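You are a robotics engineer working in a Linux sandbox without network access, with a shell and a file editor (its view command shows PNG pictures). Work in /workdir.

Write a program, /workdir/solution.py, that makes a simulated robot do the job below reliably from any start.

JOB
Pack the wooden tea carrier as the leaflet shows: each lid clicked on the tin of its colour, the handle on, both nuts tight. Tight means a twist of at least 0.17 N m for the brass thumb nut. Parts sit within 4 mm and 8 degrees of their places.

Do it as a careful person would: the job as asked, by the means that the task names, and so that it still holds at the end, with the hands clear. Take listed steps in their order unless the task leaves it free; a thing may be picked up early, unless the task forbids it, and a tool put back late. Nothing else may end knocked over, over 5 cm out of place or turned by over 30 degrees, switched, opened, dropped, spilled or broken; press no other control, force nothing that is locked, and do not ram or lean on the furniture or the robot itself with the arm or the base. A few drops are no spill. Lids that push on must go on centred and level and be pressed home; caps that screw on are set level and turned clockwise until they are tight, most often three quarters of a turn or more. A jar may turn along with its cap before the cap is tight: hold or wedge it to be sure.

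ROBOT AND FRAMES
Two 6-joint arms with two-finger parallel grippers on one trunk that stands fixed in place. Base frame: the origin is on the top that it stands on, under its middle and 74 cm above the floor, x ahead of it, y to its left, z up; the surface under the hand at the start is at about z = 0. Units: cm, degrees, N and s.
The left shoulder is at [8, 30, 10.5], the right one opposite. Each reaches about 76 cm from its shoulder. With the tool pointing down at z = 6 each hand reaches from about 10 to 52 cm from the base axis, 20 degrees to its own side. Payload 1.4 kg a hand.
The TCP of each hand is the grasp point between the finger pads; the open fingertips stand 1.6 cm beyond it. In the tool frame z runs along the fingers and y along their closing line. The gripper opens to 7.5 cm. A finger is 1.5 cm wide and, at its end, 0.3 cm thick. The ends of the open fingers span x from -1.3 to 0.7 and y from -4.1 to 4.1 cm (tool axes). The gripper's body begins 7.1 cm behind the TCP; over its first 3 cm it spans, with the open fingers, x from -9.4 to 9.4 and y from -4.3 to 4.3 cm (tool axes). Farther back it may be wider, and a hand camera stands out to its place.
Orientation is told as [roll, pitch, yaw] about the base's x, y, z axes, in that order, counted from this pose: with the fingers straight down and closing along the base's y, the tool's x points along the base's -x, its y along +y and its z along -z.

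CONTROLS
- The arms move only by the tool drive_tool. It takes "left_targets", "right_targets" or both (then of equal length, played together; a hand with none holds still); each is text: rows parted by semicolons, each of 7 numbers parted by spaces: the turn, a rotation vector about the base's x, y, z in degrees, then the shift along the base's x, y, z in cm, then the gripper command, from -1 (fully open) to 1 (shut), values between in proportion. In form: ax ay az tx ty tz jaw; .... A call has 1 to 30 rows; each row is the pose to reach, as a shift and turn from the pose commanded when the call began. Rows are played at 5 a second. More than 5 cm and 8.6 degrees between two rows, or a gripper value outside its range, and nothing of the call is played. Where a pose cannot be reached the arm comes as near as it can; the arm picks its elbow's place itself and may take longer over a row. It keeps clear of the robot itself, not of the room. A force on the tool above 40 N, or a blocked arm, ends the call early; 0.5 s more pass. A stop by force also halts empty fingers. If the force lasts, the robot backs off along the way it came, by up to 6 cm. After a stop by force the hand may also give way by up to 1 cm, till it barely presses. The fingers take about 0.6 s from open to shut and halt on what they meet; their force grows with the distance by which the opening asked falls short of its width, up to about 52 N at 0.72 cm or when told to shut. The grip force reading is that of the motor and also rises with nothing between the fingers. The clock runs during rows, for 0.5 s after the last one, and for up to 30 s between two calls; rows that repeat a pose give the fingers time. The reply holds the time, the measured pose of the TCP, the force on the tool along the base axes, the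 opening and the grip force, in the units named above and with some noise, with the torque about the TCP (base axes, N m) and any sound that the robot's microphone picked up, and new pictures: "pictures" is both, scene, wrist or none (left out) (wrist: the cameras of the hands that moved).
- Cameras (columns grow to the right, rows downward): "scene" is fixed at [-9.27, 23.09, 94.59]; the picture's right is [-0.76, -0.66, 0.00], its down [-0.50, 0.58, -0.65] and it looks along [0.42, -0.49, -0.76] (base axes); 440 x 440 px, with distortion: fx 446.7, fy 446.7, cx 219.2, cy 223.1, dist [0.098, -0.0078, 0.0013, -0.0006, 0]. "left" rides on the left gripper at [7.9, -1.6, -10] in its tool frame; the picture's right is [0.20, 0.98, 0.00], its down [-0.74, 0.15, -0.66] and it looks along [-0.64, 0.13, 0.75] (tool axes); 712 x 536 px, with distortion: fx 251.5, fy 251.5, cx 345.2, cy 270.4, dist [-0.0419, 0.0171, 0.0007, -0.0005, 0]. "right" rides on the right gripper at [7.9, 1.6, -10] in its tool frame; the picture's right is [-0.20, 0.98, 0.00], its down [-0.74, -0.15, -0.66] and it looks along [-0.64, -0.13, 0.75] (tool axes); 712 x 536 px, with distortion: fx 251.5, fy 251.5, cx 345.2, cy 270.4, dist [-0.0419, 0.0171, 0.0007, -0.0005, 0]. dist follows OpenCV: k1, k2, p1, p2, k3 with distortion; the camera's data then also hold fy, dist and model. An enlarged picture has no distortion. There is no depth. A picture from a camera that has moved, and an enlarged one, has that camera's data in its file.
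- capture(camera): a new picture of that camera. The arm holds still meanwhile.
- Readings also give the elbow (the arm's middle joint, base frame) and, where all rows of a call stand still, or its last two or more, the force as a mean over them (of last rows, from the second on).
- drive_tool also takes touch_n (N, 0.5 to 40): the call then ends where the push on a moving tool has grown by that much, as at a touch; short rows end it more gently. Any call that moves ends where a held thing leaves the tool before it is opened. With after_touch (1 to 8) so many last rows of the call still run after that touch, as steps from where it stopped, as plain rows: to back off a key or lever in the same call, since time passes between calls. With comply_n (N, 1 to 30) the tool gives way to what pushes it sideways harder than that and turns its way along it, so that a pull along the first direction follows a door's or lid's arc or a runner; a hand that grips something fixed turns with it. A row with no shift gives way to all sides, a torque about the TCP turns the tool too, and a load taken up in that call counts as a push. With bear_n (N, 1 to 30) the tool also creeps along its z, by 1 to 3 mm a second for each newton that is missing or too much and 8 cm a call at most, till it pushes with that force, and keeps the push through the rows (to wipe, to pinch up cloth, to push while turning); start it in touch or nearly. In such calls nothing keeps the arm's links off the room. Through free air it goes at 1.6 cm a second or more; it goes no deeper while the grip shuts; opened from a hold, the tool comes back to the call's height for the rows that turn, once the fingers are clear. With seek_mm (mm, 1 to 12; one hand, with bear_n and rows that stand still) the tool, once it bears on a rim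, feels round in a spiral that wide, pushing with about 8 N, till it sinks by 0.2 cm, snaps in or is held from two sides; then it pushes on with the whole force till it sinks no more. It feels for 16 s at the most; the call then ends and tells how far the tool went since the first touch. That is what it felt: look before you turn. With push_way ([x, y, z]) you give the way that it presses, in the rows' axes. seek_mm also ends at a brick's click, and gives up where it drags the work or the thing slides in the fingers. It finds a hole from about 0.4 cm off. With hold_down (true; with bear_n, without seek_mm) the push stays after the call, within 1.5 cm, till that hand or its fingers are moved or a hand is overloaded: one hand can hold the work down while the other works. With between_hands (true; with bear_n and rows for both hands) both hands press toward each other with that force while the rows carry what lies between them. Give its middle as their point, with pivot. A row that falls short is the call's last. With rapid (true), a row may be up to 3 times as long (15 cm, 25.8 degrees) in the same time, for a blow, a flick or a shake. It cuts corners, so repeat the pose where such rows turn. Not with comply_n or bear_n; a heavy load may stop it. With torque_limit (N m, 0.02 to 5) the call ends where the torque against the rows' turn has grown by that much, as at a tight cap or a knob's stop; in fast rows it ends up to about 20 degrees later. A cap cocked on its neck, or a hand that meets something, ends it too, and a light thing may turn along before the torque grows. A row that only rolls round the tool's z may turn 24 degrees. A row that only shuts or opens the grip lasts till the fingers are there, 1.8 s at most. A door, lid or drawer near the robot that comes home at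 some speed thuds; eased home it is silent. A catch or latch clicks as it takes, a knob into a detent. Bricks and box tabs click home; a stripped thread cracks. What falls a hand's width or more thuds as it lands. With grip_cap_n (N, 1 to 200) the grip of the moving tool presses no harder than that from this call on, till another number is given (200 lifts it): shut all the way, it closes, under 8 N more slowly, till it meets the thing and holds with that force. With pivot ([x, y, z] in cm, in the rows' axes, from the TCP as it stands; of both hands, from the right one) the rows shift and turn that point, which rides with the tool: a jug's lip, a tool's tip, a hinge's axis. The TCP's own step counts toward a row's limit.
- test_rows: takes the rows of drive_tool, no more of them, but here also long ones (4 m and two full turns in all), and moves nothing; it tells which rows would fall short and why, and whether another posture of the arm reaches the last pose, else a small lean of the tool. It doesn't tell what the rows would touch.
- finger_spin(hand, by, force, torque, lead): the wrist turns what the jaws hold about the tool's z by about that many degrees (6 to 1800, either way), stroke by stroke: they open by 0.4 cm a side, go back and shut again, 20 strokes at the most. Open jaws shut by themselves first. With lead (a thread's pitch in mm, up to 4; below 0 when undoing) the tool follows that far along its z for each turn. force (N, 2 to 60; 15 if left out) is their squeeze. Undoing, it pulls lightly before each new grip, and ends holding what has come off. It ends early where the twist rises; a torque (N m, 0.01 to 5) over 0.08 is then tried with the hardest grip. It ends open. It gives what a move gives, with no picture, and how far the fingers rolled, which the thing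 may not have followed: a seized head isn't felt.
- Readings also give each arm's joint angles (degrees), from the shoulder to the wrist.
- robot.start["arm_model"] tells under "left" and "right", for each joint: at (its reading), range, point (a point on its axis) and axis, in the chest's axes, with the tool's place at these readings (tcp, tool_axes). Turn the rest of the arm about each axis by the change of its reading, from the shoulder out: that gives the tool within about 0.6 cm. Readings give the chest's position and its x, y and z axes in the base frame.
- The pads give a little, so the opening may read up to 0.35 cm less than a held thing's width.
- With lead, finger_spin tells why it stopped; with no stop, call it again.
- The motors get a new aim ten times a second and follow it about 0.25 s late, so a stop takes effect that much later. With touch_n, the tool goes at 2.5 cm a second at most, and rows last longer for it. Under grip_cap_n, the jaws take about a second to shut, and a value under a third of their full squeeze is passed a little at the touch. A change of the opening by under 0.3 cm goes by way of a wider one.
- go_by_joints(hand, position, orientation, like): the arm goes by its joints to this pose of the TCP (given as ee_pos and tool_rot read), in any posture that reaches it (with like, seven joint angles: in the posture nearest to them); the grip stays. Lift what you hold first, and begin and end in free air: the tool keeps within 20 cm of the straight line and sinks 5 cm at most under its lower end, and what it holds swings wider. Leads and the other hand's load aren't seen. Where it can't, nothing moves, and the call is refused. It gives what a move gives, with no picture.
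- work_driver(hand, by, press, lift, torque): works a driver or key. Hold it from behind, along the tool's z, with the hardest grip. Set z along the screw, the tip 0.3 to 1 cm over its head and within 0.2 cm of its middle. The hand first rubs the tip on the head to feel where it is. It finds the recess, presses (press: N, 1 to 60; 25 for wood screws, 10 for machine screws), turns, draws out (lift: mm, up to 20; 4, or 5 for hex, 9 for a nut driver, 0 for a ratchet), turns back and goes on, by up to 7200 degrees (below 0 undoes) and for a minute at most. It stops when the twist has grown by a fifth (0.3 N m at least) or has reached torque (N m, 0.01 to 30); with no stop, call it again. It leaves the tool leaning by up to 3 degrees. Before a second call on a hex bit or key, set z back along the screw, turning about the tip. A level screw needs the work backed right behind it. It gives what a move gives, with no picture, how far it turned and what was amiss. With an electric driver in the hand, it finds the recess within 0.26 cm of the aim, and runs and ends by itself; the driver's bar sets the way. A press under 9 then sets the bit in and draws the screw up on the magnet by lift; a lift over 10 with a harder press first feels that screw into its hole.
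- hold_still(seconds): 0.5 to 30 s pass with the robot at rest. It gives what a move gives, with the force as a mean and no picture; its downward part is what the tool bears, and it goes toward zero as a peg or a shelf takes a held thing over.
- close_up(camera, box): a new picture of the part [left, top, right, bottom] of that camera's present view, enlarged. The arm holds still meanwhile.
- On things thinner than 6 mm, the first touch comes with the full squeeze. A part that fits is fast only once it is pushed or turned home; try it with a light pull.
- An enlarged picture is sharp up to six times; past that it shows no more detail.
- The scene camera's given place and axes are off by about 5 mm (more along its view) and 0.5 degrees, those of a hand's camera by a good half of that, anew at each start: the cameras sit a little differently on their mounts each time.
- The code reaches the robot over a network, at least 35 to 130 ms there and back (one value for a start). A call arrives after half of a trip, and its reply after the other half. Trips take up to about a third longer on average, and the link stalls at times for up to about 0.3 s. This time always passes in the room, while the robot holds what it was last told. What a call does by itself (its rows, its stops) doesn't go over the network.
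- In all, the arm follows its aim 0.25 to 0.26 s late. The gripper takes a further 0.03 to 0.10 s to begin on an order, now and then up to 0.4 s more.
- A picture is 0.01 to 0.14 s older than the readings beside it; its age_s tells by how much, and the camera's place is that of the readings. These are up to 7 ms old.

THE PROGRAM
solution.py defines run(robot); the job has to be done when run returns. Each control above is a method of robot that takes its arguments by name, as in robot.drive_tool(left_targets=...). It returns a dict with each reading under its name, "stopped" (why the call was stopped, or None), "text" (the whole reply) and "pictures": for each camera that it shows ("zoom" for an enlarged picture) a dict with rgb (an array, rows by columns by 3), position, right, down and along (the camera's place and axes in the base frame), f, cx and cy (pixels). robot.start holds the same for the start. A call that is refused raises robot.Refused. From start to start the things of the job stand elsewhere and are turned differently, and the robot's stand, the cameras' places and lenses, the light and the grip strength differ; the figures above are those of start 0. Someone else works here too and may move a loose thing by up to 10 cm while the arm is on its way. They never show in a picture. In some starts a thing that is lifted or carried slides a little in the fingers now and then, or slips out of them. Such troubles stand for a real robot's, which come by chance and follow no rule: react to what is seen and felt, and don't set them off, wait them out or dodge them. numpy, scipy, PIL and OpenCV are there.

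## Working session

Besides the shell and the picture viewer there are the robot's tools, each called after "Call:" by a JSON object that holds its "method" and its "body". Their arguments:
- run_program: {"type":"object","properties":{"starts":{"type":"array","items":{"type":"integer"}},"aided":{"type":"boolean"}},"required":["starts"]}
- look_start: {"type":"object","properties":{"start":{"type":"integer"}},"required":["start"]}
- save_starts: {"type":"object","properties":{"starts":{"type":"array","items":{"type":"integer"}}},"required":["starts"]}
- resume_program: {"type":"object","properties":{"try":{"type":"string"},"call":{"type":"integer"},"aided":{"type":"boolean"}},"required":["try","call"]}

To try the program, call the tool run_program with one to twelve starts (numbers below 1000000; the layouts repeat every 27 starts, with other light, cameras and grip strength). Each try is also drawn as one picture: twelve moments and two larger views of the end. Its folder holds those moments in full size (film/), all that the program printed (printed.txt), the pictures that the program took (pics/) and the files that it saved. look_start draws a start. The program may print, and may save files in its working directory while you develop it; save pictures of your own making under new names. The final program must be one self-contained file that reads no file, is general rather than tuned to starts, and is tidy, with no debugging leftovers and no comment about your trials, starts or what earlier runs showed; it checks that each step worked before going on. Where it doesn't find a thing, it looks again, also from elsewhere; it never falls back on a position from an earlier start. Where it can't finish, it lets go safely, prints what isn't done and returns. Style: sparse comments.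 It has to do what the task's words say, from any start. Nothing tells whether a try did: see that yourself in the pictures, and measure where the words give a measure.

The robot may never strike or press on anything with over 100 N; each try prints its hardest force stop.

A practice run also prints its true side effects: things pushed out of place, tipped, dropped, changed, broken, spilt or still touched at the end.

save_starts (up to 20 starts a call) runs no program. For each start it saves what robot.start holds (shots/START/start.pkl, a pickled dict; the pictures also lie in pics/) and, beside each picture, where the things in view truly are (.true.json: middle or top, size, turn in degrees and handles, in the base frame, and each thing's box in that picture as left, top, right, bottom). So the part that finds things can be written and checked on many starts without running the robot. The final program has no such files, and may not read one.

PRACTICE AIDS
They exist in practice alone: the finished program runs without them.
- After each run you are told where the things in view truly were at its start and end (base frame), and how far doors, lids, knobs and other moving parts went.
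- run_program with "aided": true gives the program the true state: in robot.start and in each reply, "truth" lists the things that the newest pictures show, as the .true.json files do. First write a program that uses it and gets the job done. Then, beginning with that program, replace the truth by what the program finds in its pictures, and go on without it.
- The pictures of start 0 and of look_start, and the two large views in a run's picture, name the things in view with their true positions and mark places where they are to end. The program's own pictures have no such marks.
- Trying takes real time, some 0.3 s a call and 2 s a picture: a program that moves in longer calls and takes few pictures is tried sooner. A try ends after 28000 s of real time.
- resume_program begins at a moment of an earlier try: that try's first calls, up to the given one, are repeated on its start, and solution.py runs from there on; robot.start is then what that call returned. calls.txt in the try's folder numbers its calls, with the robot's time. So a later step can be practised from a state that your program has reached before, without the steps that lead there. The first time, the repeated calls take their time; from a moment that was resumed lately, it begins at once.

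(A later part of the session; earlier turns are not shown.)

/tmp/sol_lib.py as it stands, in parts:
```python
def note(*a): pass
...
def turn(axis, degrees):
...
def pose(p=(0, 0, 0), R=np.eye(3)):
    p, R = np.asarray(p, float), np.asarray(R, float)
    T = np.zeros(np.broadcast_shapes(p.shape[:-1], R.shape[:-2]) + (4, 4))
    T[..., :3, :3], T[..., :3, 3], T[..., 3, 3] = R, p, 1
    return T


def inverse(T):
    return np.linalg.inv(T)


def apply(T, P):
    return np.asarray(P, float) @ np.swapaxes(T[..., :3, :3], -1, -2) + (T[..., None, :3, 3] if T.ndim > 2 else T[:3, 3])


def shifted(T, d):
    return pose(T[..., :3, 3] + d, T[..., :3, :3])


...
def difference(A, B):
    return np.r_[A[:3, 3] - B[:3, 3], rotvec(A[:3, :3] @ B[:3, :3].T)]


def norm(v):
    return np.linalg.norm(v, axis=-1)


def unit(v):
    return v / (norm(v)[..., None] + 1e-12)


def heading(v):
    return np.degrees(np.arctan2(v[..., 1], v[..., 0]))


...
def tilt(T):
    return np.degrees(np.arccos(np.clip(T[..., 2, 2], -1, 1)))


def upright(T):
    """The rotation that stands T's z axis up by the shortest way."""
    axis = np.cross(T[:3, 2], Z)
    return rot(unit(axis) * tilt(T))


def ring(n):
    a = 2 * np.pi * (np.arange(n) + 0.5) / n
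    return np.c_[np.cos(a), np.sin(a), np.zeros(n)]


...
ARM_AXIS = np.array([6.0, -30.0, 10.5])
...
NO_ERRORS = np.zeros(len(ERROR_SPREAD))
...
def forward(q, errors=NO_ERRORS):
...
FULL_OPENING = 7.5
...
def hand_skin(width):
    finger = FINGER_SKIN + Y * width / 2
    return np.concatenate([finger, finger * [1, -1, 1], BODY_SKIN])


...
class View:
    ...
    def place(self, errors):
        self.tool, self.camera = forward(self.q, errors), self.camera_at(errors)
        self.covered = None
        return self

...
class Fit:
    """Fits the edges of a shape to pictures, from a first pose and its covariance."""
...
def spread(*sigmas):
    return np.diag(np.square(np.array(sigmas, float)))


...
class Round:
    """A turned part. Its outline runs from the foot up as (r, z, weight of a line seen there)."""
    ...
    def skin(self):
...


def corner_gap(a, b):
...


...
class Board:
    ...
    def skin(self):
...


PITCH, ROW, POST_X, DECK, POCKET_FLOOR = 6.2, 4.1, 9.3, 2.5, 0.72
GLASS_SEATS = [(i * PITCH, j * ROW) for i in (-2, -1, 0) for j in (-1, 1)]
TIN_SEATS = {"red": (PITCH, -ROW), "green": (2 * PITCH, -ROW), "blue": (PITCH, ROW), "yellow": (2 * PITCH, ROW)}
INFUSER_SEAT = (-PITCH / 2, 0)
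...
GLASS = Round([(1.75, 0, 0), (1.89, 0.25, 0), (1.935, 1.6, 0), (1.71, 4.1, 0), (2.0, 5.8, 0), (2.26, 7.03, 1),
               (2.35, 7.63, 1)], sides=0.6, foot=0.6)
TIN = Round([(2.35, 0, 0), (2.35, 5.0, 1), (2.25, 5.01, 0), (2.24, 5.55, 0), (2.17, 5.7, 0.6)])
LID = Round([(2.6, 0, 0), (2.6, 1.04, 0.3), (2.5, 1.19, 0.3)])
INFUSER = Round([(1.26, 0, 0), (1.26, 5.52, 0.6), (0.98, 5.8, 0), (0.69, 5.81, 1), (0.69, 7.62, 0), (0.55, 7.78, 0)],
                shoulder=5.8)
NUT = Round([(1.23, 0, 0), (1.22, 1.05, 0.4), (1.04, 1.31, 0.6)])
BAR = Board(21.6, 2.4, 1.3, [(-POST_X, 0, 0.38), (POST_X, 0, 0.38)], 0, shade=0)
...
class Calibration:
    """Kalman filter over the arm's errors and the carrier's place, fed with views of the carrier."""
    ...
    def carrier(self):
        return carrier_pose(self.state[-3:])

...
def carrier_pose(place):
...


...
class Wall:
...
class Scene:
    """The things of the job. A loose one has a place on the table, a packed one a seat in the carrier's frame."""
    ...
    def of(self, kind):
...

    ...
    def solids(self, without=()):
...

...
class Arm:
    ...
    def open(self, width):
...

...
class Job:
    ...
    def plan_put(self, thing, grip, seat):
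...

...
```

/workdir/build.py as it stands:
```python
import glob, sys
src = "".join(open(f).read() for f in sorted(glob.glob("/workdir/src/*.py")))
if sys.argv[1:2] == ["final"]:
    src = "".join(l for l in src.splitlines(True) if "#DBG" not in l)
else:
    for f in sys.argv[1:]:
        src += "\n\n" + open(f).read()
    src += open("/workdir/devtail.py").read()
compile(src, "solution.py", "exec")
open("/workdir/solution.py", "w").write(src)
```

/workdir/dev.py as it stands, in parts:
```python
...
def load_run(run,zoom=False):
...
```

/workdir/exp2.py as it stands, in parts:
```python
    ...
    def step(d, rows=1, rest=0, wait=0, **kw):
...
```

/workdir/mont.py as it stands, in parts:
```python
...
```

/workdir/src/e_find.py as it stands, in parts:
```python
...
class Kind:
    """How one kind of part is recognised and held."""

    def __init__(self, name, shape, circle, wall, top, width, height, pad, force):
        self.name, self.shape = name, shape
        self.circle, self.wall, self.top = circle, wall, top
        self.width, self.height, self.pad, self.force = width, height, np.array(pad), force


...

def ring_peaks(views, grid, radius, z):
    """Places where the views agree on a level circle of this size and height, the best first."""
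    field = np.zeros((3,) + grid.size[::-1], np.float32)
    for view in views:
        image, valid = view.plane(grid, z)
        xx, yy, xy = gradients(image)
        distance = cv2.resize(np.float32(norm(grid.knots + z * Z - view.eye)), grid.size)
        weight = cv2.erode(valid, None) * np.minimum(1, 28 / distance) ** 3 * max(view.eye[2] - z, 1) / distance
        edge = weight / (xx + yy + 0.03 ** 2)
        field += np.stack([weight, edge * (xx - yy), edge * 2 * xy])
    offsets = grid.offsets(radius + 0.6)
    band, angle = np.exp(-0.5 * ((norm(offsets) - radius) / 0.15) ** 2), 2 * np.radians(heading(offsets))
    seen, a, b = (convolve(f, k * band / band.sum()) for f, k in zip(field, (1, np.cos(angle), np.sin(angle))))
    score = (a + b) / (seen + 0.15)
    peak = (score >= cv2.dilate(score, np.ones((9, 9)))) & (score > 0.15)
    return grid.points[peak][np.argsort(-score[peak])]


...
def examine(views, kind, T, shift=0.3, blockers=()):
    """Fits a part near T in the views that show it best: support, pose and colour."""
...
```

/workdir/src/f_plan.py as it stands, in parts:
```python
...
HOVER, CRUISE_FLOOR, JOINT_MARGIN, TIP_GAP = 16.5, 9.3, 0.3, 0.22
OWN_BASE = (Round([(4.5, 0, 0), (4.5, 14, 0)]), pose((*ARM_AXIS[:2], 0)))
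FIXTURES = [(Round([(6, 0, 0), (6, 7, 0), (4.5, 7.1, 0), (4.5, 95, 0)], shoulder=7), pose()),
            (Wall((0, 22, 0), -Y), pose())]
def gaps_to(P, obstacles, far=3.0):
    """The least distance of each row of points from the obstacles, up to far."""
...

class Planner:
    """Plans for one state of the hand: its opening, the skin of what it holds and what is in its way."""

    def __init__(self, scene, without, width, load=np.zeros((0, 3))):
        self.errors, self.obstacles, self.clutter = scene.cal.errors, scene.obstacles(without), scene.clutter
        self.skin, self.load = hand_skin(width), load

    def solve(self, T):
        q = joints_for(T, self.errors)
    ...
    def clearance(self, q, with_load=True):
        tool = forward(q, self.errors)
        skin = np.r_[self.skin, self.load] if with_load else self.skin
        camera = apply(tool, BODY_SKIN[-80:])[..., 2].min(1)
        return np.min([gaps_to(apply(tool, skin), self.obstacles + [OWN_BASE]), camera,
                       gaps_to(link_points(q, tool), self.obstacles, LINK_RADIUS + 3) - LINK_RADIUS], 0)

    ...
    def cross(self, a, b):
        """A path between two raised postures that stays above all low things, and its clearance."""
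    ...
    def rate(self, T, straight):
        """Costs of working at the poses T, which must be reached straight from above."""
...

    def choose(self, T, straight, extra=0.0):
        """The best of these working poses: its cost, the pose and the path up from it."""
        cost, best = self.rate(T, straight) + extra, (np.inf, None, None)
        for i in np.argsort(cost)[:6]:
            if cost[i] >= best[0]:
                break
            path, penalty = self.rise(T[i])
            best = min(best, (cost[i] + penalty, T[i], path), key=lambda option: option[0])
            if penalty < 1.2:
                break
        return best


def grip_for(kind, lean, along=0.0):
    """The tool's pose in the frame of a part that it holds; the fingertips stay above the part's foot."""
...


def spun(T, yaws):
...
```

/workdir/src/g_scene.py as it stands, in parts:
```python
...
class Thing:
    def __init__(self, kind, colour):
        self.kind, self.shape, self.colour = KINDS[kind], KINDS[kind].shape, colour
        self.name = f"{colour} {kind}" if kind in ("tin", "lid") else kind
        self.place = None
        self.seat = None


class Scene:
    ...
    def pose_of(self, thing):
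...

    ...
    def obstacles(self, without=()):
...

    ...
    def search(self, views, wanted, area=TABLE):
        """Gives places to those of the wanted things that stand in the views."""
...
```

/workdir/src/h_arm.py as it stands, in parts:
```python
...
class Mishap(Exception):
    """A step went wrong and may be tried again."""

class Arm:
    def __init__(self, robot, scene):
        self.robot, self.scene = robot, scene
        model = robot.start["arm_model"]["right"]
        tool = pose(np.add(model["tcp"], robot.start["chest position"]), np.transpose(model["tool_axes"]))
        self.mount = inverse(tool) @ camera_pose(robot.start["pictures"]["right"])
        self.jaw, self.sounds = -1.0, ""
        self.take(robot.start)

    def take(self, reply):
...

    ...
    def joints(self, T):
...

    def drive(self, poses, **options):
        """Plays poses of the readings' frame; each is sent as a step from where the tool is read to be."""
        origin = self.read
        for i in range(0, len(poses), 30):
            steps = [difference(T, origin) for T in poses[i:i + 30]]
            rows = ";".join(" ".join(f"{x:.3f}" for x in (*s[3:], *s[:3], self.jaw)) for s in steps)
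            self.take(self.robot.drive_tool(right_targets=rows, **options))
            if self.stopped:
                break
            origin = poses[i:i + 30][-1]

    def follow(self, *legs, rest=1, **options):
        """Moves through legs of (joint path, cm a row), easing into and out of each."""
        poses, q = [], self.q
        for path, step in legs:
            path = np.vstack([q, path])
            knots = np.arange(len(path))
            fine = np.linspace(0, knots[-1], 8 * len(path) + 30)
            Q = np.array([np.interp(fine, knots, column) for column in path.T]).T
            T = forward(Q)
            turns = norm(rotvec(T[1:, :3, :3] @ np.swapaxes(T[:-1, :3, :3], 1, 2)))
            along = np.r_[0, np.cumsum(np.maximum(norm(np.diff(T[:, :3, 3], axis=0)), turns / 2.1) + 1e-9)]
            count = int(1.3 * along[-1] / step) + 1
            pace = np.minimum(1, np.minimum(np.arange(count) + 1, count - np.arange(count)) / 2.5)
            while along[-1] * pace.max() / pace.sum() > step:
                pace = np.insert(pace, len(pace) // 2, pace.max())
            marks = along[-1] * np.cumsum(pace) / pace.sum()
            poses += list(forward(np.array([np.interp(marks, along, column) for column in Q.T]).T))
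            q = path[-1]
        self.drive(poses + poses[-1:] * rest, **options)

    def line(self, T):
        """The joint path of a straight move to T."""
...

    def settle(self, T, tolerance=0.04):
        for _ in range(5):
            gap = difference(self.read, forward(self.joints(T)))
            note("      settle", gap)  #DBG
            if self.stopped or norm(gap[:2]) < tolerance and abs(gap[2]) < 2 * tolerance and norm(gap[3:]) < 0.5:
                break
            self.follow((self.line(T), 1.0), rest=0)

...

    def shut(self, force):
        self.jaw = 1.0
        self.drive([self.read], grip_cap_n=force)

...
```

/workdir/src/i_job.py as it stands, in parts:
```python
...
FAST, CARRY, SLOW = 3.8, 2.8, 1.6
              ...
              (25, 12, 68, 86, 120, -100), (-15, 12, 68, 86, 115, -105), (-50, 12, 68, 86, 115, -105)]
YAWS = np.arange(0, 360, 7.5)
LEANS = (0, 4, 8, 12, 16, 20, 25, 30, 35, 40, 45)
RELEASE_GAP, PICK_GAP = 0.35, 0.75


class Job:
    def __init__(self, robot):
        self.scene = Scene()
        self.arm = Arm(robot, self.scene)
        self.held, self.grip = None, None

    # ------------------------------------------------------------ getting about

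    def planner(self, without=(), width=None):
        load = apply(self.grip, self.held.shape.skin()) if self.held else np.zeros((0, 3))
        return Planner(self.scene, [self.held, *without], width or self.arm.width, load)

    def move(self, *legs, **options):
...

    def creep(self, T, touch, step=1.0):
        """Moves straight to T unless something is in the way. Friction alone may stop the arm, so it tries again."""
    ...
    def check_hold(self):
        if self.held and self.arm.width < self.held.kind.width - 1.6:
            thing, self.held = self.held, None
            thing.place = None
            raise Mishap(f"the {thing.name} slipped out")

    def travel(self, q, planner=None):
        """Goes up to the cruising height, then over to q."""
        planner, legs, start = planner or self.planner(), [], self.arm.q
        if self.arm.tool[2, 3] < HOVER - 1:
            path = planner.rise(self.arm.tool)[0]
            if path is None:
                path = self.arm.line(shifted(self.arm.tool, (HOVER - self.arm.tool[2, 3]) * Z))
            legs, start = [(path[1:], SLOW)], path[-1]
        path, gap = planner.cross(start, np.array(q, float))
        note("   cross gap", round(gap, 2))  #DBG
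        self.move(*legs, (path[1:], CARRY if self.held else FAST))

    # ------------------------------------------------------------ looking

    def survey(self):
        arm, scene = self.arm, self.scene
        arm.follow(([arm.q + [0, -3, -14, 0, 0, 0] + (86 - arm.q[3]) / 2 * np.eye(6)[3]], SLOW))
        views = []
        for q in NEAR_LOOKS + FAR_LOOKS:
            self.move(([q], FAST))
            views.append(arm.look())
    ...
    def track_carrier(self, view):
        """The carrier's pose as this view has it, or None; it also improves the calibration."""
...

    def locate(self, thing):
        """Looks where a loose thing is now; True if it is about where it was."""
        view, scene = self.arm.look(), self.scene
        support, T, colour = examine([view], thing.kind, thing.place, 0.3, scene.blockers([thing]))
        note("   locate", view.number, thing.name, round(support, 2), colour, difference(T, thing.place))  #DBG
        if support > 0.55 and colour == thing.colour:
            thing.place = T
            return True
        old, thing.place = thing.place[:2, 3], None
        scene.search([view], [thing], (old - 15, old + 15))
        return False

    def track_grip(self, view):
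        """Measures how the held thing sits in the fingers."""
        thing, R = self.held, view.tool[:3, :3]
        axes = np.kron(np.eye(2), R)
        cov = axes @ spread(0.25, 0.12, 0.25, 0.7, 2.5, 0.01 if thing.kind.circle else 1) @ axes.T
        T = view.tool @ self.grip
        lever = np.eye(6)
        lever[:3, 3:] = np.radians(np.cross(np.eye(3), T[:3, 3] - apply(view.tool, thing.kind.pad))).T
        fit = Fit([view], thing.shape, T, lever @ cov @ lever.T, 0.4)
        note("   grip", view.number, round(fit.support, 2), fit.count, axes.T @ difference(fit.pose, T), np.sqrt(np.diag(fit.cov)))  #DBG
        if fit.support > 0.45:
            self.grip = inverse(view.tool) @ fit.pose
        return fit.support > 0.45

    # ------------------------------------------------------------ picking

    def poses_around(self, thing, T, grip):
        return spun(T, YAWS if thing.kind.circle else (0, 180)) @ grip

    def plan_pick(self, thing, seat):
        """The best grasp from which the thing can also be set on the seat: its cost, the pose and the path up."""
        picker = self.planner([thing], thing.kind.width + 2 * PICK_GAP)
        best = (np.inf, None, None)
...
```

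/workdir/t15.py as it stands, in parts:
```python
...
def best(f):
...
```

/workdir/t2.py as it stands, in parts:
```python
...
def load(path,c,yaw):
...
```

```bash
cd /workdir && python3 - <<'EOF'
import re
s=open('src/f_plan.py').read()
s=s.replace('''OWN_BASE = (Round([(4.5, 0, 0), (4.5, 14, 0)]), pose((*ARM_AXIS[:2], 0)))
''','')
s=s.replace('''class Planner:''','''def own_gap(tool, skin):
    """About how far the hand is from where the controller stops it, short of the arm's base and its plate."""
    x, y, z = np.moveaxis(np.float32(apply(tool, skin) - ARM_AXIS), -1, 0)
    dome = np.sqrt(x * x + y * y + np.maximum(z, 0) ** 2) - np.where(skin[:, 0] > 1, 6.0, 6.9)
    plate = corner_gap(corner_gap(abs(x) - 3.2, abs(y) - 9.2), z + 6.5) - 2
    return np.minimum(dome, plate).min(1)


class Planner:''')
s=s.replace('''return np.min([gaps_to(apply(tool, skin), self.obstacles + [OWN_BASE]), camera,''','''return np.min([gaps_to(apply(tool, skin), self.obstacles), own_gap(tool, self.skin[::2]) + 0.3, camera,''')
open('src/f_plan.py','w').write(s)
EOF
cat > off.py <<'EOF'
from dev import *
def layout(s):
    T={}
    for c in ['scene','right','left']:
        for t in json.load(open(f'shots/{s}/pics/000_{c}.true.json'))['things']: T[(t['name'],tuple(t['centre']))]=t
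    T=list(T.values())
    car=[t for t in T if 'carrier' in t['name']][0]
    sc=Scene(); sc.cal=Calibration([*car['centre'][:2],car['yaw']])
    for t in T:
        for th in sc.things:
            if th.place is None and (th.name in t['name']) and 'gift' not in t['name']:
                th.place=carrier_pose([*t['centre'][:2],t['yaw']]); break
    xs=[T[0,3] for _,T in sc.solids()]; ys=[T[1,3] for _,T in sc.solids()]
    sc.walls=[(Wall((max(xs)+6,0,0),(-.947,0,.32)),pose()),(Wall((0,min(ys)-9.5,0),Y),pose())]
    return sc
def fake_job(sc):
    job=Job.__new__(Job); job.scene=sc; job.held=None; job.grip=None
    return job
EOF
cat > t18.py <<'EOF'
from off import *
for s in map(int,sys.argv[1:]):
    sc=layout(s); job=fake_job(sc); print('start',s)
    seq=[(sc.of('infuser')[0],(*INFUSER_SEAT,POCKET_FLOOR))]+[(g,(*p,POCKET_FLOOR)) for g,p in zip(sc.of('glass'),GLASS_SEATS[::-1])]+[(t,(*TIN_SEATS[t.colour],POCKET_FLOOR)) for t in sc.of('tin')]+[(t,(*TIN_SEATS[t.colour],POCKET_FLOOR+4.8)) for t in sc.of('lid')]
    for th,p in seq:
        seat=sc.cal.carrier@pose(p); out=[]
        for lean in (-20,-12,-6,0,8,16,25,35):
            c,T,path=job.plan_put(th,grip_for(th.kind,lean),seat)
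            out.append('%5.1f/%4d'%(c,path[0][5]) if np.isfinite(c) else '    -     ')
        print('%-11s r%5.1f'%(th.name,norm(seat[:2,3]-ARM_AXIS[:2])),*out)
        th.seat=pose(p)
EOF
time python3 t18.py 12 14 5 4
```

```text
start 12
infuser     r 18.2   0.8/-107   0.8/  35   0.5/  50   0.4/  61   0.5/  74   0.5/  27   0.4/  39   0.4/  44
glass       r 19.7   1.2/  22   0.6/  25   0.2/  33   0.1/  35   0.1/  39   0.1/  42   0.1/  55   0.2/  72
glass       r 13.1   1.8/ -51   1.7/ -53   1.1/  20   0.5/ -11   0.3/  26   0.2/  30   0.4/  36   3.1/ 104
glass       r 23.3   2.7/ -76   2.4/   3   2.4/ -71   1.4/ -75   1.2/ -80   1.2/ -86   1.4/ -93   1.7/-102
glass       r 18.0   3.0/ -49   2.2/ -60   1.4/  10   1.1/   5   0.9/   6   0.9/  14   0.9/  15   1.8/ -38
glass       r 27.8   1.5/ -38   0.7/ -18   0.4/ -19   0.1/ -20   0.1/ -15   0.2/  -8   0.4/  -1   4.0/  14
glass       r 23.6   1.0/ -25   0.6/ -28   0.3/ -30   0.2/ -25   0.2/ -34   0.3/ -52   0.5/ -65   4.1/  79
red tin     r  9.7  11.3/  19     -          -          -          -          -          -          -     
green tin   r  9.7   8.2/  23   6.7/  26     -          -          -          -          -          -     
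blue tin    r 17.7   3.5/  29   3.4/  33   3.1/ -62   2.0/ -66   0.9/ -73   2.0/ -65   3.6/ -47     -     
yellow tin  r 17.7   1.2/  26   0.8/  29   0.6/  26   0.4/  28   0.4/  31   0.4/  42   2.7/  47     -     
red lid     r  9.7   7.7/  15   5.3/  22   4.6/  25   4.7/  28     -          -          -          -     
green lid   r  9.7   6.5/  18   5.9/  22   5.8/  29     -          -          -          -          -     
blue lid    r 17.7   3.1/ -50   2.7/ -56   2.7/ -55   2.7/ -53   2.6/ -45   2.4/ -42   2.5/ -39   3.8/ -56
yellow lid  r 17.7   3.2/  40   2.9/  18   2.7/  20   2.6/  21   2.5/  24   2.3/  27   2.4/  31   3.7/  36
start 14
infuser     r 18.7   1.3/  -1   0.8/  -2   0.5/  -2   0.3/  -2   0.3/  -2   0.3/ -25   0.4/ -36   0.5/  52
glass       r 18.4   0.5/ -50   0.3/ -56   0.3/ -60   0.2/ -64   0.4/ -85   0.3/ -39   0.4/ -43   0.9/ 101
glass       r 23.8   1.1/  27   0.6/   2   0.2/   2   0.0/   2   0.0/   3   0.0/   3   0.0/  11   0.1/  12
glass       r 13.5   3.5/  47   2.0/  59   1.8/  65   1.9/  78   1.5/ -68   1.5/ -77   1.9/ -89   2.7/  53
glass       r 20.3   2.9/  49   2.1/  48   2.1/ -36   1.5/ -33   1.0/ -29   0.9/ -32   1.0/ -35   3.8/   6
glass       r 10.3     -        7.3/   1   6.9/   2   5.5/   2   2.4/ -28     -          -          -     
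glass       r 18.2   0.7/  50   0.5/  56   0.4/  60   0.3/  58   0.3/  64   0.4/  70   0.6/  70   1.6/-109
red tin     r 28.2   5.4/  14   3.6/  15   4.1/  16   3.6/ -68   2.8/ -73   1.4/ -77   3.0/ -74   5.0/ -79
green tin   r 33.3   1.7/ -41   1.1/ -14   0.8/  -2   0.5/  -2   0.4/  -2   0.4/  -2   2.6/   4     -     
blue tin    r 23.9   3.8/ -55   3.3/ -59   4.4/  22   3.4/  11   2.6/  12   1.1/  13   2.8/   6   2.3/  -9
yellow tin  r 29.7   1.2/ -30   1.0/  -9   0.7/  -9   0.3/ -16   0.4/ -24   0.5/ -48   2.7/ -59   4.9/ 107
red lid     r 28.2   3.1/ -57   2.7/ -61   2.7/ -65   2.8/ -68   2.7/ -73   2.5/ -69   2.5/ -58   2.6/ -43
green lid   r 33.3   3.6/ -47   3.0/ -44   3.0/  -2   2.8/  -2   2.5/  -2   2.3/  -2   2.4/   4   3.6/  20
blue lid    r 23.9   3.9/ -48   2.9/   9   2.7/  10   2.6/  11   2.5/  12   2.3/   5   2.4/  -1   2.5/  -1
yellow lid  r 29.7   3.2/ -41   2.9/ -32   2.8/  -3   2.6/  -3   2.5/ -10   2.3/ -26   2.5/ -60   4.0/ 108
start 5
infuser     r 16.8   1.3/ -14   0.8/ -22   0.5/ -29   0.3/ -38   0.4/ -49   0.5/ -70   1.0/  90   0.4/  45
glass       r 12.1   3.2/   6   2.9/   7   1.2/   3   0.6/   4   0.4/  37   0.3/  35   1.5/  34     -     
glass       r 20.2   0.9/ -22   0.5/ -25   0.2/ -21   0.0/ -23   0.0/ -25   0.0/ -20   0.1/ -38   0.1/ -42
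glass       r 14.5   3.3/  62   1.9/   6   1.5/   7   1.2/  14   0.9/  15   1.7/  18   1.1/  29   2.5/  36
glass       r 21.7   3.5/  14   2.3/  11   2.5/  89   1.5/  94   1.2/ -76   1.1/ -82   1.2/ -82   2.0/  82
glass       r 18.7   0.9/  34   0.5/  38   0.3/  42   0.2/  45   0.2/  56   0.4/  62   0.7/  86   2.8/ -73
glass       r 24.7   1.0/  27   0.6/  24   0.3/  25   0.2/  27   0.2/  22   0.2/  24   0.4/  17   4.0/   2
red tin     r 20.6   3.4/ -16   3.5/ -18   3.1/  84   2.1/  89   1.2/  96   2.2/  88   3.7/  71     -     
green tin   r 22.7   1.2/ -16   0.8/ -18   0.5/ -13   0.3/ -14   0.4/ -22   0.4/ -24   2.6/ -26     -     
blue tin    r 12.7   7.8/  -1   6.3/ -20   4.8/ -12   4.0/ -24   5.7/  93     -          -          -     
yellow tin  r 15.9   1.3/ -24   0.9/ -27   0.7/ -30   0.5/ -39   0.5/ -50   0.8/ -80   2.0/ 106   2.4/ 110
red lid     r 20.6   2.8/  72   2.6/  79   2.7/  77   2.8/  74   2.7/  66   2.5/  65   2.5/  63   3.1/ -97
green lid   r 22.7   3.0/ -48   2.9/  -7   2.7/  -7   2.6/  -8   2.5/  -9   2.3/  -9   2.4/ -10   3.6/ -11
blue lid    r 12.7   4.0/ -17   3.2/ -19   3.0/ -16   2.8/ -18   2.5/ -28   2.4/ -41   4.4/ -50     -     
yellow lid  r 15.9   3.4/ -33   2.9/ -32   2.8/ -24   2.6/ -26   2.5/ -36   2.4/ -57   3.1/  91   3.2/  96
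start 4
infuser     r 16.9   1.3/   5   0.9/  10   0.5/  11   0.3/  18   0.3/  27   0.4/  45   1.3/-100   0.6/ -77
glass       r 21.5   0.9/  20   0.5/  11   0.2/   6   0.0/   7   0.0/   8   0.0/   8   0.0/   9   0.0/  18
glass       r 13.6   1.0/  58   0.9/  66   1.0/  73   0.5/ -28   0.3/ -32   0.3/ -44   0.4/ -52   1.4/-101
glass       r 20.9   3.3/ -27   2.3/ -24   2.7/-108   1.6/  60   1.1/  58   1.0/  63   1.1/  61   2.6/-105
glass       r 12.7   5.3/ -13   2.8/ -19   1.7/ -27   1.5/ -35   1.0/ -41   1.0/ -39   1.9/ -56   5.4/  42
glass       r 22.1   0.9/ -32   0.5/ -35   0.3/ -38   0.1/ -40   0.2/ -44   0.3/ -40   0.4/ -35   4.0/ -20
glass       r 14.7   1.0/ -44   0.8/ -50   0.7/ -55   0.5/ -53   0.5/ -67   0.9/ -83   1.6/ 103   1.8/ 109
red tin     r 16.9   3.9/  67   3.5/  74   3.5/-112   3.4/   8   2.6/   9   3.1/  10   2.8/  20     -     
green tin   r 21.6   1.1/  28   0.8/  20   0.5/  22   0.4/  30   0.4/  39   0.5/  66   2.8/  80   3.5/-110
blue tin    r 23.7   3.3/   6   3.6/   1   3.2/-104   2.2/-108   2.8/-106   1.7/ 100   3.4/ 100   2.6/  91
yellow tin  r 27.2   1.3/  19   1.0/   9   0.6/   4   0.3/   4   0.4/  11   0.4/  12   2.6/  12     -     
red lid     r 16.9   3.7/   6   2.9/-104   2.8/   7   2.6/   2   2.5/   3   2.3/  10   2.4/  21   2.6/  35
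green lid   r 21.6   3.1/  38   2.9/   9   2.7/  16   2.6/  17   2.5/  26   2.4/  43   2.7/  82   3.3/ -95
blue lid    r 23.7   2.9/ -92   2.6/  79   2.8/  83   2.9/  88   2.7/ -83   2.5/ -81   2.6/ -80   2.7/  74
yellow lid  r 27.2   2.9/  53   2.9/  26   2.8/  -1   2.6/  -2   2.5/  -2   2.3/  -2   2.4/  -2   3.6/  -2
real	1m56.094s
user	1m54.791s
sys	0m0.893s
```

```bash
cd /workdir && python3 - <<'EOF'
s=open('src/f_plan.py').read()
s=s.replace('''    def __init__(self, scene, without, width, load=np.zeros((0, 3))):
        self.errors, self.obstacles, self.clutter = scene.cal.errors, scene.obstacles(without), scene.clutter
        self.skin, self.load = hand_skin(width), load
''','''    def __init__(self, scene, arm, without, width, load=np.zeros((0, 3))):
        self.errors, self.obstacles, self.clutter = scene.cal.errors, scene.obstacles(without), scene.clutter
        self.arm, self.width, self.skin, self.load = arm, width, hand_skin(width), load
''')
s=s.replace('''        cost, best = self.rate(T, straight) + extra, (np.inf, None, None)
        for i in np.argsort(cost)[:6]:
            if cost[i] >= best[0]:
                break
            path, penalty = self.rise(T[i])
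''','''        cost, best = self.rate(T, straight), (np.inf, None, None)
        for i in np.argsort(cost)[:6]:
            if cost[i] >= best[0]:
                break
            path, penalty = self.rise(T[i])
            if path is None or not self.allowed(path):
                continue
''').replace("def choose(self, T, straight, extra=0.0)","def choose(self, T, straight)")
s=s.replace('''    def choose(''','''    def allowed(self, path):
        """Close to the arm's own base, the controller has the last word."""
        return own_gap(forward(path), self.skin[::2]).min() > 2.5 or self.arm.reaches(path[::-1], self.width)

    def choose(''')
open('src/f_plan.py','w').write(s)

s=open('src/h_arm.py').read()
a=s.index("    def drive(self"); b=s.index("    def follow(self")
s=s[:a]+'''    def drive(self, poses, **options):
        """Plays poses of the readings' frame; each is sent as a step from where the tool is read to be."""
        origin = self.read
        for part in np.array_split(poses, (len(poses) + 29) // 30):
            self.take(self.robot.drive_tool(right_targets=rows_for(part, origin, self.jaw), **options))
            if self.stopped:
                break
            origin = part[-1]

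    def reaches(self, path, width):
        """Whether the controller would let the hand down along this path, with a little to spare."""
        poses = forward(np.r_[np.linspace(self.q, path[0], 5)[1:], path[::-4][::-1]])
        poses = shifted(poses, 0.3 * unit(ARM_AXIS - poses[:, :3, 3]))
        return "body" not in self.robot.test_rows(right_targets=rows_for(poses, self.read, jaw_for(width)))["text"]

'''+s[b:]
s=s.replace('''class Arm:''','''def jaw_for(width):
    return 1 - 2 * min(width / FULL_OPENING, 1)


def rows_for(poses, origin, jaw):
    steps = [difference(T, origin) for T in poses]
    return ";".join(" ".join(f"{x:.3f}" for x in (*step[3:], *step[:3], jaw)) for step in steps)


class Arm:''')
a=s.index("    def settle(self"); b=s.index("    def shut(self")
s=s[:a]+'''    def step(self, shift, pace=1.0, **options):
        self.follow((self.line(shifted(self.tool, shift)), pace), **options)

    def settle(self, T, point, tolerance):
        """Nudges the tool to T until the point that rides with it is in place; the joints stick and slip."""
        T = forward(self.joints(T), self.scene.cal.errors)
        for _ in range(7):
            gap = apply(T, point) - apply(self.tool, point)
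            note("      settle", gap, round(norm(difference(T, self.tool)[3:]), 1))  #DBG
            if norm(difference(T, self.tool)[3:]) > 0.7:
                self.follow((self.line(T), 1.0), rest=0)
            elif norm(gap[:2]) > tolerance or abs(gap[2]) > 0.1:
                self.step(gap, rest=0)
            else:
                break
            if self.stopped:
                break

    def open(self, width):
        self.jaw = jaw_for(width)
        self.drive([self.read])

'''+s[b:]
s=s.replace('''        self.jaw, self.sounds = -1.0, ""
''','''        self.jaw = -1.0
''')
open('src/h_arm.py','w').write(s)

s=open('src/i_job.py').read()
s=s.replace("Planner(self.scene, [self.held","Planner(self.scene, self.arm, [self.held")
s=s.replace("LEANS = (0, 4, 8, 12, 16, 20, 25, 30, 35, 40, 45)","LEANS = (0, 6, 12, 18, 24, 30, 36, 42, -8, -16)")
a=s.index("    def locate(self"); b=s.index("    def track_grip(self")
s=s[:a]+'''    def locate(self, thing, earlier=()):
        """Looks where a loose thing is now, and returns the view."""
        view, scene = self.arm.look(), self.scene
        blockers = scene.blockers([thing])
        support, T, colour = examine([view], thing.kind, thing.place, 0.3, blockers)
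        note("   locate", view.number, thing.name, round(support, 2), colour, difference(T, thing.place))  #DBG
        if support < 0.55 or colour != thing.colour:
            thing.lose(thing.place[:2, 3])
            raise Mishap(f"the {thing.name} isn't where it was")
        cov = spread(0.3, 0.3, 0.25, 0.2, 0.2, 0.01 if thing.kind.circle else 2)
        fit = Fit([*earlier, view], thing.shape, T, cov, 0.2, blockers)
        note("     joint", round(fit.support, 2), difference(fit.pose, T), np.sqrt(np.diag(fit.cov))[:3])  #DBG
        thing.place = pose(fit.pose[:3, 3], upright(fit.pose) @ fit.pose[:3, :3]) if earlier else T
        return view

'''+s[b:]
s=s.replace('''            thing.place = None
            raise Mishap(f"the {thing.name} slipped out")''','''            thing.lose(self.arm.tool[:2, 3])
            raise Mishap(f"the {thing.name} slipped out")''')
a=s.index("    # ------------------------------------------------------------ picking")
s=s[:a]+'''    def find(self, thing):
        """Looks for a lost thing from several sides, first around where it was last known to be."""
        scene, views = self.scene, []
        for q in looks_at(thing.last, scene.cal.errors):
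            if self.planner().clearance(q[None])[0] > 2:
                self.travel(q)
                views.append(self.arm.look())
                if len(views) > 1:
                    scene.search(views, [thing], (thing.last - 16, thing.last + 16))
                if thing.place is not None:
                    return
        raise Mishap(f"the {thing.name} wasn't found")

    # ------------------------------------------------------------ picking

    def plan_pick(self, thing, grip):
        """The best pose for this grip on the thing: its cost, the pose and the path up from it."""
        picker = self.planner([thing], thing.kind.width + 2 * PICK_GAP)
        picker.load = apply(inverse(grip), thing.shape.skin())
        return picker.choose(spun(thing.place, thing.kind.yaws) @ grip, 2.0)

    def plan_put(self, thing, grip, target):
        below = [other for other in self.scene.things if other.seat is not None
                 and norm(self.scene.pose_of(other)[:2, 3] - target[:2, 3]) < 1]
        putter = self.planner([thing, *below], thing.kind.width + 2 * RELEASE_GAP)
        skin = thing.shape.skin()
        putter.load = apply(inverse(grip), skin[skin[:, 2] > 2.2])
        return putter.choose(spun(target, thing.kind.yaws) @ grip, thing.kind.rim + 0.4)

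    def fetch(self, thing, seat):
        """Picks the thing up in a grip that also suits its seat, by way of a better spot on the table if need be."""
        kind, target = thing.kind, self.scene.cal.carrier @ seat
        puts = {lean: self.plan_put(thing, grip_for(kind, lean), target)[0] + abs(lean) / 12
                for lean in (LEANS if kind.leans else (0,))}
        for staged in (False, True):
            if thing.place is None:
                self.find(thing)
            picks = {lean: self.plan_pick(thing, grip_for(kind, lean)) for lean in LEANS}
            direct = min(puts, key=lambda lean: picks[lean][0] + puts[lean])
            easiest = min(picks, key=lambda lean: picks[lean][0] + abs(lean) / 24)
            note("fetch", thing.name, "picks", np.array([p[0] for p in picks.values()]), "puts", np.array(list(puts.values())), direct, easiest)  #DBG
            if staged or picks[direct][0] + puts[direct] < picks[easiest][0] + min(puts.values()) + 3:
                return self.pick(thing, *picks[direct])
            self.pick(thing, *picks[easiest])
            self.set_down()

    def pick(self, thing, cost, T, path):
        arm, kind = self.arm, thing.kind
        if path is None:
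            raise Mishap(f"the {thing.name} can't be reached")
        grip = inverse(thing.place) @ T
        note("pick", thing.name, thing.place[:2, 3], "cost", round(cost, 2), "q", path[0].round(), path[-1].round())  #DBG
        arm.jaw = jaw_for(kind.width + 2 * PICK_GAP)
        self.travel(path[-1])
        view = self.locate(thing)
        heights = forward(path, self.scene.cal.errors)[:, 2, 3]
        self.move((path[heights >= min(thing.shape.height + 2.8, heights[-1])][::-1], SLOW))
        self.locate(thing, [view])
        T = thing.place @ grip
        if not self.creep(shifted(T, 0.3 * Z), 10):
            raise Mishap(f"the fingers met something at the {thing.name}")
        arm.settle(T, kind.pad, 0.1)
        arm.shut(kind.force)
        note("   shut", arm.width, arm.reply["right_grip_force"], difference(arm.tool, T))  #DBG
        if abs(arm.width - kind.width + 0.15) > 0.5:
            arm.open(kind.width + 2 * PICK_GAP)
            raise Mishap(f"the {thing.name} wasn't gripped")
        grip = inverse(arm.tool) @ thing.place
        self.held, self.grip = thing, shifted(grip, -apply(grip, kind.height * Z)[1] * Y)

    # ------------------------------------------------------------ putting

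    def tool_for(self, target):
        """The tool's pose that stands the held thing at the target with the least turn."""
        now = self.arm.tool @ self.grip
        R = upright(now) @ now[:3, :3]
        if not self.held.kind.circle:
            R = turn(2, (heading(target[:3, 0]) - heading(R[:, 0]) + 90) % 180 - 90) @ R
        return pose(target[:3, 3], R) @ inverse(self.grip)

    def height_over(self, target):
        return (self.arm.tool @ self.grip - target)[2, 3]

    def approach(self, target, height):
        """Brings the held thing to about this height above the target."""
        arm, scene = self.arm, self.scene
        for look in (True, False):
            cost, T, path = self.plan_put(self.held, inverse(self.grip), target())
            if path is None:
                raise Mishap(f"the {self.held.name} can't be put in place in this grip")
            note("put", self.held.name, "cost", round(cost, 2), "q", path[0].round(), path[-1].round())  #DBG
            self.travel(path[-1])
            if look:
                view = arm.look()
                self.track_grip(view)
                self.track_carrier(view)
        above = forward(path, scene.cal.errors)[:, 2, 3] >= min(T[2, 3] + height, HOVER - 0.1)
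        self.move((path[above][::-1], SLOW))

    def free_spots(self, thing):
        """Roomy places on the table where the arm reaches well, the best first."""
        spots = np.array([carrier_pose([*(ARM_AXIS + radius * turn(2, azimuth) @ X)[:2], azimuth + yaw])
                          for radius in range(22, 40, 3) for azimuth in range(-85, 60, 6)
                          for yaw in ((0,) if thing.kind.circle else (0, 45, -45))])
        room = gaps_to(apply(spots, thing.shape.skin()[::2]), self.scene.obstacles([thing]) + self.scene.clutter, 6.0)
        cost = norm(spots[:, :2, 3] - self.arm.tool[:2, 3]) / 60 + abs(norm(spots[:, :2, 3] - ARM_AXIS[:2]) - 28) / 10 - room
        return spots[[i for i in np.argsort(cost) if room[i] > 1.5]]

    def set_down(self):
        thing = self.held
        spots = self.free_spots(thing)[:8]
        costs = [self.plan_put(thing, inverse(self.grip), spot)[0] + 0.2 * i for i, spot in enumerate(spots)]
        if not np.isfinite(min(costs, default=np.inf)):
            raise Mishap(f"there is no room to set the {thing.name} down")
        spot = spots[np.argmin(costs)]
        self.approach(lambda: spot, 2.0)
        self.track_grip(self.arm.look())
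        self.creep(self.tool_for(shifted(spot, -0.3 * Z)), 6, 0.4)
        T = self.arm.tool @ self.grip
        thing.place = carrier_pose([*T[:2, 3], heading(T[:3, 0])])
        self.release()

    def sight(self, seat):
        """The seat's pose as seen now, together with the held thing."""
        view = self.arm.look()
        seen = self.track_carrier(view)
        self.track_grip(view)
        return (self.scene.cal.carrier if seen is None else seen) @ seat

    def feed(self, seat):
        """Lowers the held thing past the rim of its seat; where it lands on the rim, lifts it and aims anew."""
        arm, rim = self.arm, self.held.kind.rim
        self.approach(lambda: self.scene.cal.carrier @ seat, rim + 0.8)
        for attempt, offset in enumerate(AIMS):
            if attempt % 3 == 0:
                target = self.sight(seat)
            T = shifted(self.tool_for(target), offset)
            arm.settle(shifted(T, (rim + 0.2) * Z), self.grip[:3, 3], 0.05)
            arm.step((rim - 0.5 - self.height_over(target)) * Z, 0.35)
            self.check_hold()
            note("   peck", attempt, (arm.tool @ self.grip - target)[:3, 3] - rim * Z, arm.force)  #DBG
            if self.height_over(target) < rim - 0.27:
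                return target
            arm.step(0.7 * Z, rest=0)
        raise Mishap(f"the {self.held.name} didn't go in")

    def insert(self, seat):
        arm = self.arm
        target = self.feed(seat)
        self.creep(shifted(arm.tool, -self.height_over(target) * Z), 8, 0.4)
        target = self.sight(seat)
        note("   inserted", (arm.tool @ self.grip - target)[:3, 3], tilt(arm.tool @ self.grip), arm.force)  #DBG
        if self.height_over(target) > 0.4:
            raise Mishap(f"the {self.held.name} didn't go down")
        thing = self.held
        thing.seat = seat
        self.release()
        view = self.arm.look()
        seen = self.track_carrier(view)
        fit = Fit([view], thing.shape, seen @ seat, spread(.15, .15, .3, 1.5, 1.5, .01), 0.3, self.scene.blockers([thing]))
        note("   seated", view.number, round(fit.support, 2), fit.count, difference(fit.pose, seen @ seat))  #DBG

    def release(self):
        thing, self.held = self.held, None
        self.arm.open(self.arm.width + 0.15 + 2 * RELEASE_GAP)
        self.rise(self.planner([thing]))

    def attempt(self, thing, seat, put):
        for _ in range(5):
            try:
                if self.held is not thing:
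                    self.fetch(thing, seat)
                put(seat)
                return True
            except Mishap as mishap:
                print(mishap)
                note("MISHAP", mishap)  #DBG
        return False

    def by_distance(self, items, where):
        return sorted(items, key=lambda item: norm(where(item)[:2, 3] - ARM_AXIS[:2]))

    def work(self):
        self.survey()
        scene = self.scene
        steps = [(scene.of("infuser")[0], pose((*INFUSER_SEAT, POCKET_FLOOR)))]
        seats = self.by_distance([pose((*s, POCKET_FLOOR)) for s in GLASS_SEATS], lambda seat: scene.cal.carrier @ seat)
        steps += zip(self.by_distance(scene.of("glass"), scene.pose_of), seats)
        steps += self.by_distance([(tin, pose((*TIN_SEATS[tin.colour], POCKET_FLOOR))) for tin in scene.of("tin")],
                                  lambda step: scene.cal.carrier @ step[1])
        for thing, seat in steps:
            if not self.attempt(thing, seat, self.insert):
                break
        pickle.dump(scene, open("scene.pkl", "wb"))  #DBG


def run(robot):
    Job(robot).work()
'''
a=s.index("    def travel(self"); b=s.index("    # ------------------------------------------------------------ looking")
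s=s[:a]+'''    def way_up(self, planner):
        tool = self.arm.tool
        if tool[2, 3] > HOVER - 1:
            return self.arm.q[None]
        path = planner.rise(tool)[0]
        return self.arm.line(shifted(tool, (HOVER - tool[2, 3]) * Z)) if path is None else path[1:]

    def rise(self, planner):
        self.move((self.way_up(planner), SLOW))

    def travel(self, q):
        """Goes up to the cruising height, then over to q."""
        planner = self.planner()
        up = self.way_up(planner)
        path, gap = planner.cross(up[-1], np.array(q, float))
        note("   cross gap", round(gap, 2))  #DBG
        self.move((up, SLOW), (path[1:], CARRY if self.held else FAST))

'''+s[b:]
s=s.replace('''RELEASE_GAP, PICK_GAP = 0.35, 0.75
''','''RELEASE_GAP, PICK_GAP = 0.35, 0.75
AIMS = np.r_[np.zeros((4, 3)), 0.06 * ring(5), 0.12 * ring(6)]


def looks_at(place, errors):
    """Raised postures from which the hand camera sees this place on the table from different sides."""
    azimuth, radius = heading(place - ARM_AXIS[:2]), norm(place - ARM_AXIS[:2])
    for swing, q5, q6, back in ((0, 90, 0, 12), (-25, 70, -75, 2), (25, 110, 75, 2), (12, 90, 0, 20), (-12, 90, 0, 4)):
        q2 = np.interp(radius - back, (8, 20, 30, 42), (-36, -14, 6, 26))
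        yield np.array([np.clip(azimuth + swing, -100, 55), q2, 81 - q2, 86, q5, q6])
''')
s=s.replace("YAWS = np.arange(0, 360, 7.5)\n","")
open('src/i_job.py','w').write(s)

s=open('src/g_scene.py').read()
s=s.replace('''        self.place = None
        self.seat = None
''','''        self.place, self.seat, self.last = None, None, None

    def lose(self, near):
        self.place, self.seat, self.last = None, None, np.array(near)
''')
open('src/g_scene.py','w').write(s)

s=open('src/e_find.py').read()
a=s.index("    def __init__(self, name, shape, circle"); b=s.index("def ring_peaks")
s=s[:a]+'''    def __init__(self, name, shape, circle, wall, top, height, pad, force, rim, leans=True):
        self.name, self.shape = name, shape
        self.circle, self.wall, self.top = circle, wall, top
        self.height, self.pad, self.force, self.rim, self.leans = height, np.array(pad), force, rim, leans
        self.width = 2 * (shape.radius if circle else shape.half[1])
        self.yaws = np.arange(0, 360, 7.5 if circle else 180)


KINDS = {kind.name: kind for kind in (
    Kind("infuser", INFUSER, (0.69, 7.3), (6.6, 7.1), 0.5, 5.1, (-0.1, 0, 0), 20, DECK - POCKET_FLOOR),
    Kind("glass", GLASS, (2.3, 7.5), (7.35,), 0, 7.0, (-0.1, 0, 0), 18, DECK - POCKET_FLOOR),
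    Kind("tin", TIN, (2.2, 5.6), (0.8, 1.3, 4.2, 4.6), 0, 4.7, (-0.1, 0, 0), 25, DECK - POCKET_FLOOR),
    Kind("lid", LID, (2.55, 1.0), (0.6,), 2.4, 0.6, (0.05, 0, 1.15), 30, 0.8),
    Kind("handle", BAR, None, (), 0, 0.7, (0, 0, 1.1), 35, 2.15, leans=False),
    Kind("nut", NUT, (1.17, 1.0), (0.4, 0.8), 1.0, 0.75, (0, 0, 1.1), 25, 0.85, leans=False))}


'''+s[b:]
open('src/e_find.py','w').write(s)
EOF
cat > t19.py <<'EOF'
from dev import *
mount=load_run('runs/010_start1')[1][0].mount
for r in (12,20,30,40,50,60):
    p=ARM_AXIS[:2]+[r,0]
    for q in looks_at(p,NO_ERRORS):
        T=forward(q); C=T@mount; v=apply(inverse(C),[*p,2])
        print(r,q.round(),T[:3,3].round(),C[:3,3].round(),'px',(v[:2]/v[2]*251).round(),'d',norm(v).round())
EOF
python3 t19.py
```

```text
12 [  0. -36. 117.  86.  90.   0.] [ 17. -30.  17.] [  7. -28.  25.] px [  -6. -134.] d 26.0
12 [-25. -32. 113.  86.  70. -75.] [ 21. -35.  18.] [ 12. -42.  25.] px [  78. -177.] d 26.0
12 [ 25. -32. 113.  86. 110.  75.] [ 21. -25.  18.] [ 14. -16.  25.] px [ -90. -137.] d 27.0
12 [ 12. -36. 117.  86.  90.   0.] [ 17. -28.  17.] [  7. -28.  25.] px [ -33. -131.] d 26.0
12 [-12. -36. 117.  86.  90.   0.] [ 17. -32.  17.] [  7. -29.  25.] px [  21. -144.] d 26.0
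20 [  0. -36. 117.  86.  90.   0.] [ 17. -30.  17.] [  7. -28.  25.] px [  9. -66.] d 30.0
20 [-25. -18.  99.  86.  70. -75.] [ 26. -38.  21.] [ 17. -45.  27.] px [  69. -156.] d 31.0
20 [ 25. -18.  99.  86. 110.  75.] [ 26. -22.  21.] [ 20. -13.  28.] px [ -72. -124.] d 31.0
20 [ 12. -36. 117.  86.  90.   0.] [ 17. -28.  17.] [  7. -28.  25.] px [-27. -62.] d 30.0
20 [-12. -21. 102.  86.  90.   0.] [ 22. -33.  20.] [ 13. -30.  29.] px [  37. -143.] d 30.0
30 [  0. -18.  99.  86.  90.   0.] [ 24. -30.  21.] [ 14. -28.  29.] px [ 10. -70.] d 35.0
30 [-25.   2.  79.  86.  70. -75.] [ 34. -41.  23.] [ 25. -48.  29.] px [  75. -130.] d 34.0
30 [ 25.   2.  79.  86. 110.  75.] [ 34. -19.  23.] [28. -9. 29.] px [-65. -99.] d 35.0
30 [ 12. -32. 113.  86.  90.   0.] [ 18. -27.  18.] [  8. -28.  26.] px [-24. -20.] d 37.0
30 [-12.  -2.  83.  86.  90.   0.] [ 31. -35.  22.] [ 22. -32.  30.] px [  55. -145.] d 32.0
40 [ 0.  2. 79. 86. 90.  0.] [ 33. -30.  22.] [ 23. -28.  30.] px [ 11. -69.] d 36.0
40 [-25.  19.  62.  86.  70. -75.] [ 42. -45.  21.] [ 33. -52.  27.] px [ 72. -92.] d 36.0
40 [ 25.  19.  62.  86. 110.  75.] [ 42. -15.  21.] [35. -6. 28.] px [-50. -67.] d 37.0
40 [ 12. -14.  95.  86.  90.   0.] [ 26. -26.  21.] [ 16. -26.  30.] px [-33. -25.] d 41.0
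40 [-12.  16.  65.  86.  90.   0.] [ 39. -37.  21.] [ 30. -33.  29.] px [  76. -130.] d 32.0
50 [ 0. 19. 62. 86. 90.  0.] [ 41. -30.  21.] [ 31. -28.  29.] px [ 14. -50.] d 37.0
50 [-25.  26.  55.  86.  70. -75.] [ 44. -46.  20.] [ 35. -53.  26.] px [ 35. -54.] d 39.0
50 [ 25.  26.  55.  86. 110.  75.] [ 44. -14.  20.] [38. -5. 26.] px [ -5. -47.] d 39.0
50 [12.  6. 75. 86. 90.  0.] [ 35. -24.  22.] [ 24. -24.  30.] px [-44. -23.] d 43.0
50 [-12.  26.  55.  86.  90.   0.] [ 43. -38.  20.] [ 34. -34.  28.] px [ 94. -83.] d 34.0
60 [ 0. 26. 55. 86. 90.  0.] [ 44. -30.  20.] [ 34. -28.  28.] px [ 21. -13.] d 41.0
60 [-25.  26.  55.  86.  70. -75.] [ 44. -46.  20.] [ 35. -53.  26.] px [ -6. -29.] d 45.0
60 [ 25.  26.  55.  86. 110.  75.] [ 44. -14.  20.] [38. -5. 26.] px [ 45. -38.] d 45.0
60 [12. 23. 58. 86. 90.  0.] [ 42. -22.  20.] [ 32. -23.  28.] px [-51.  -4.] d 44.0
60 [-12.  26.  55.  86.  90.   0.] [ 43. -38.  20.] [ 34. -34.  28.] px [102. -32.] d 41.0
```

```bash
cd /workdir && python3 build.py
```

```text
(no output)
```

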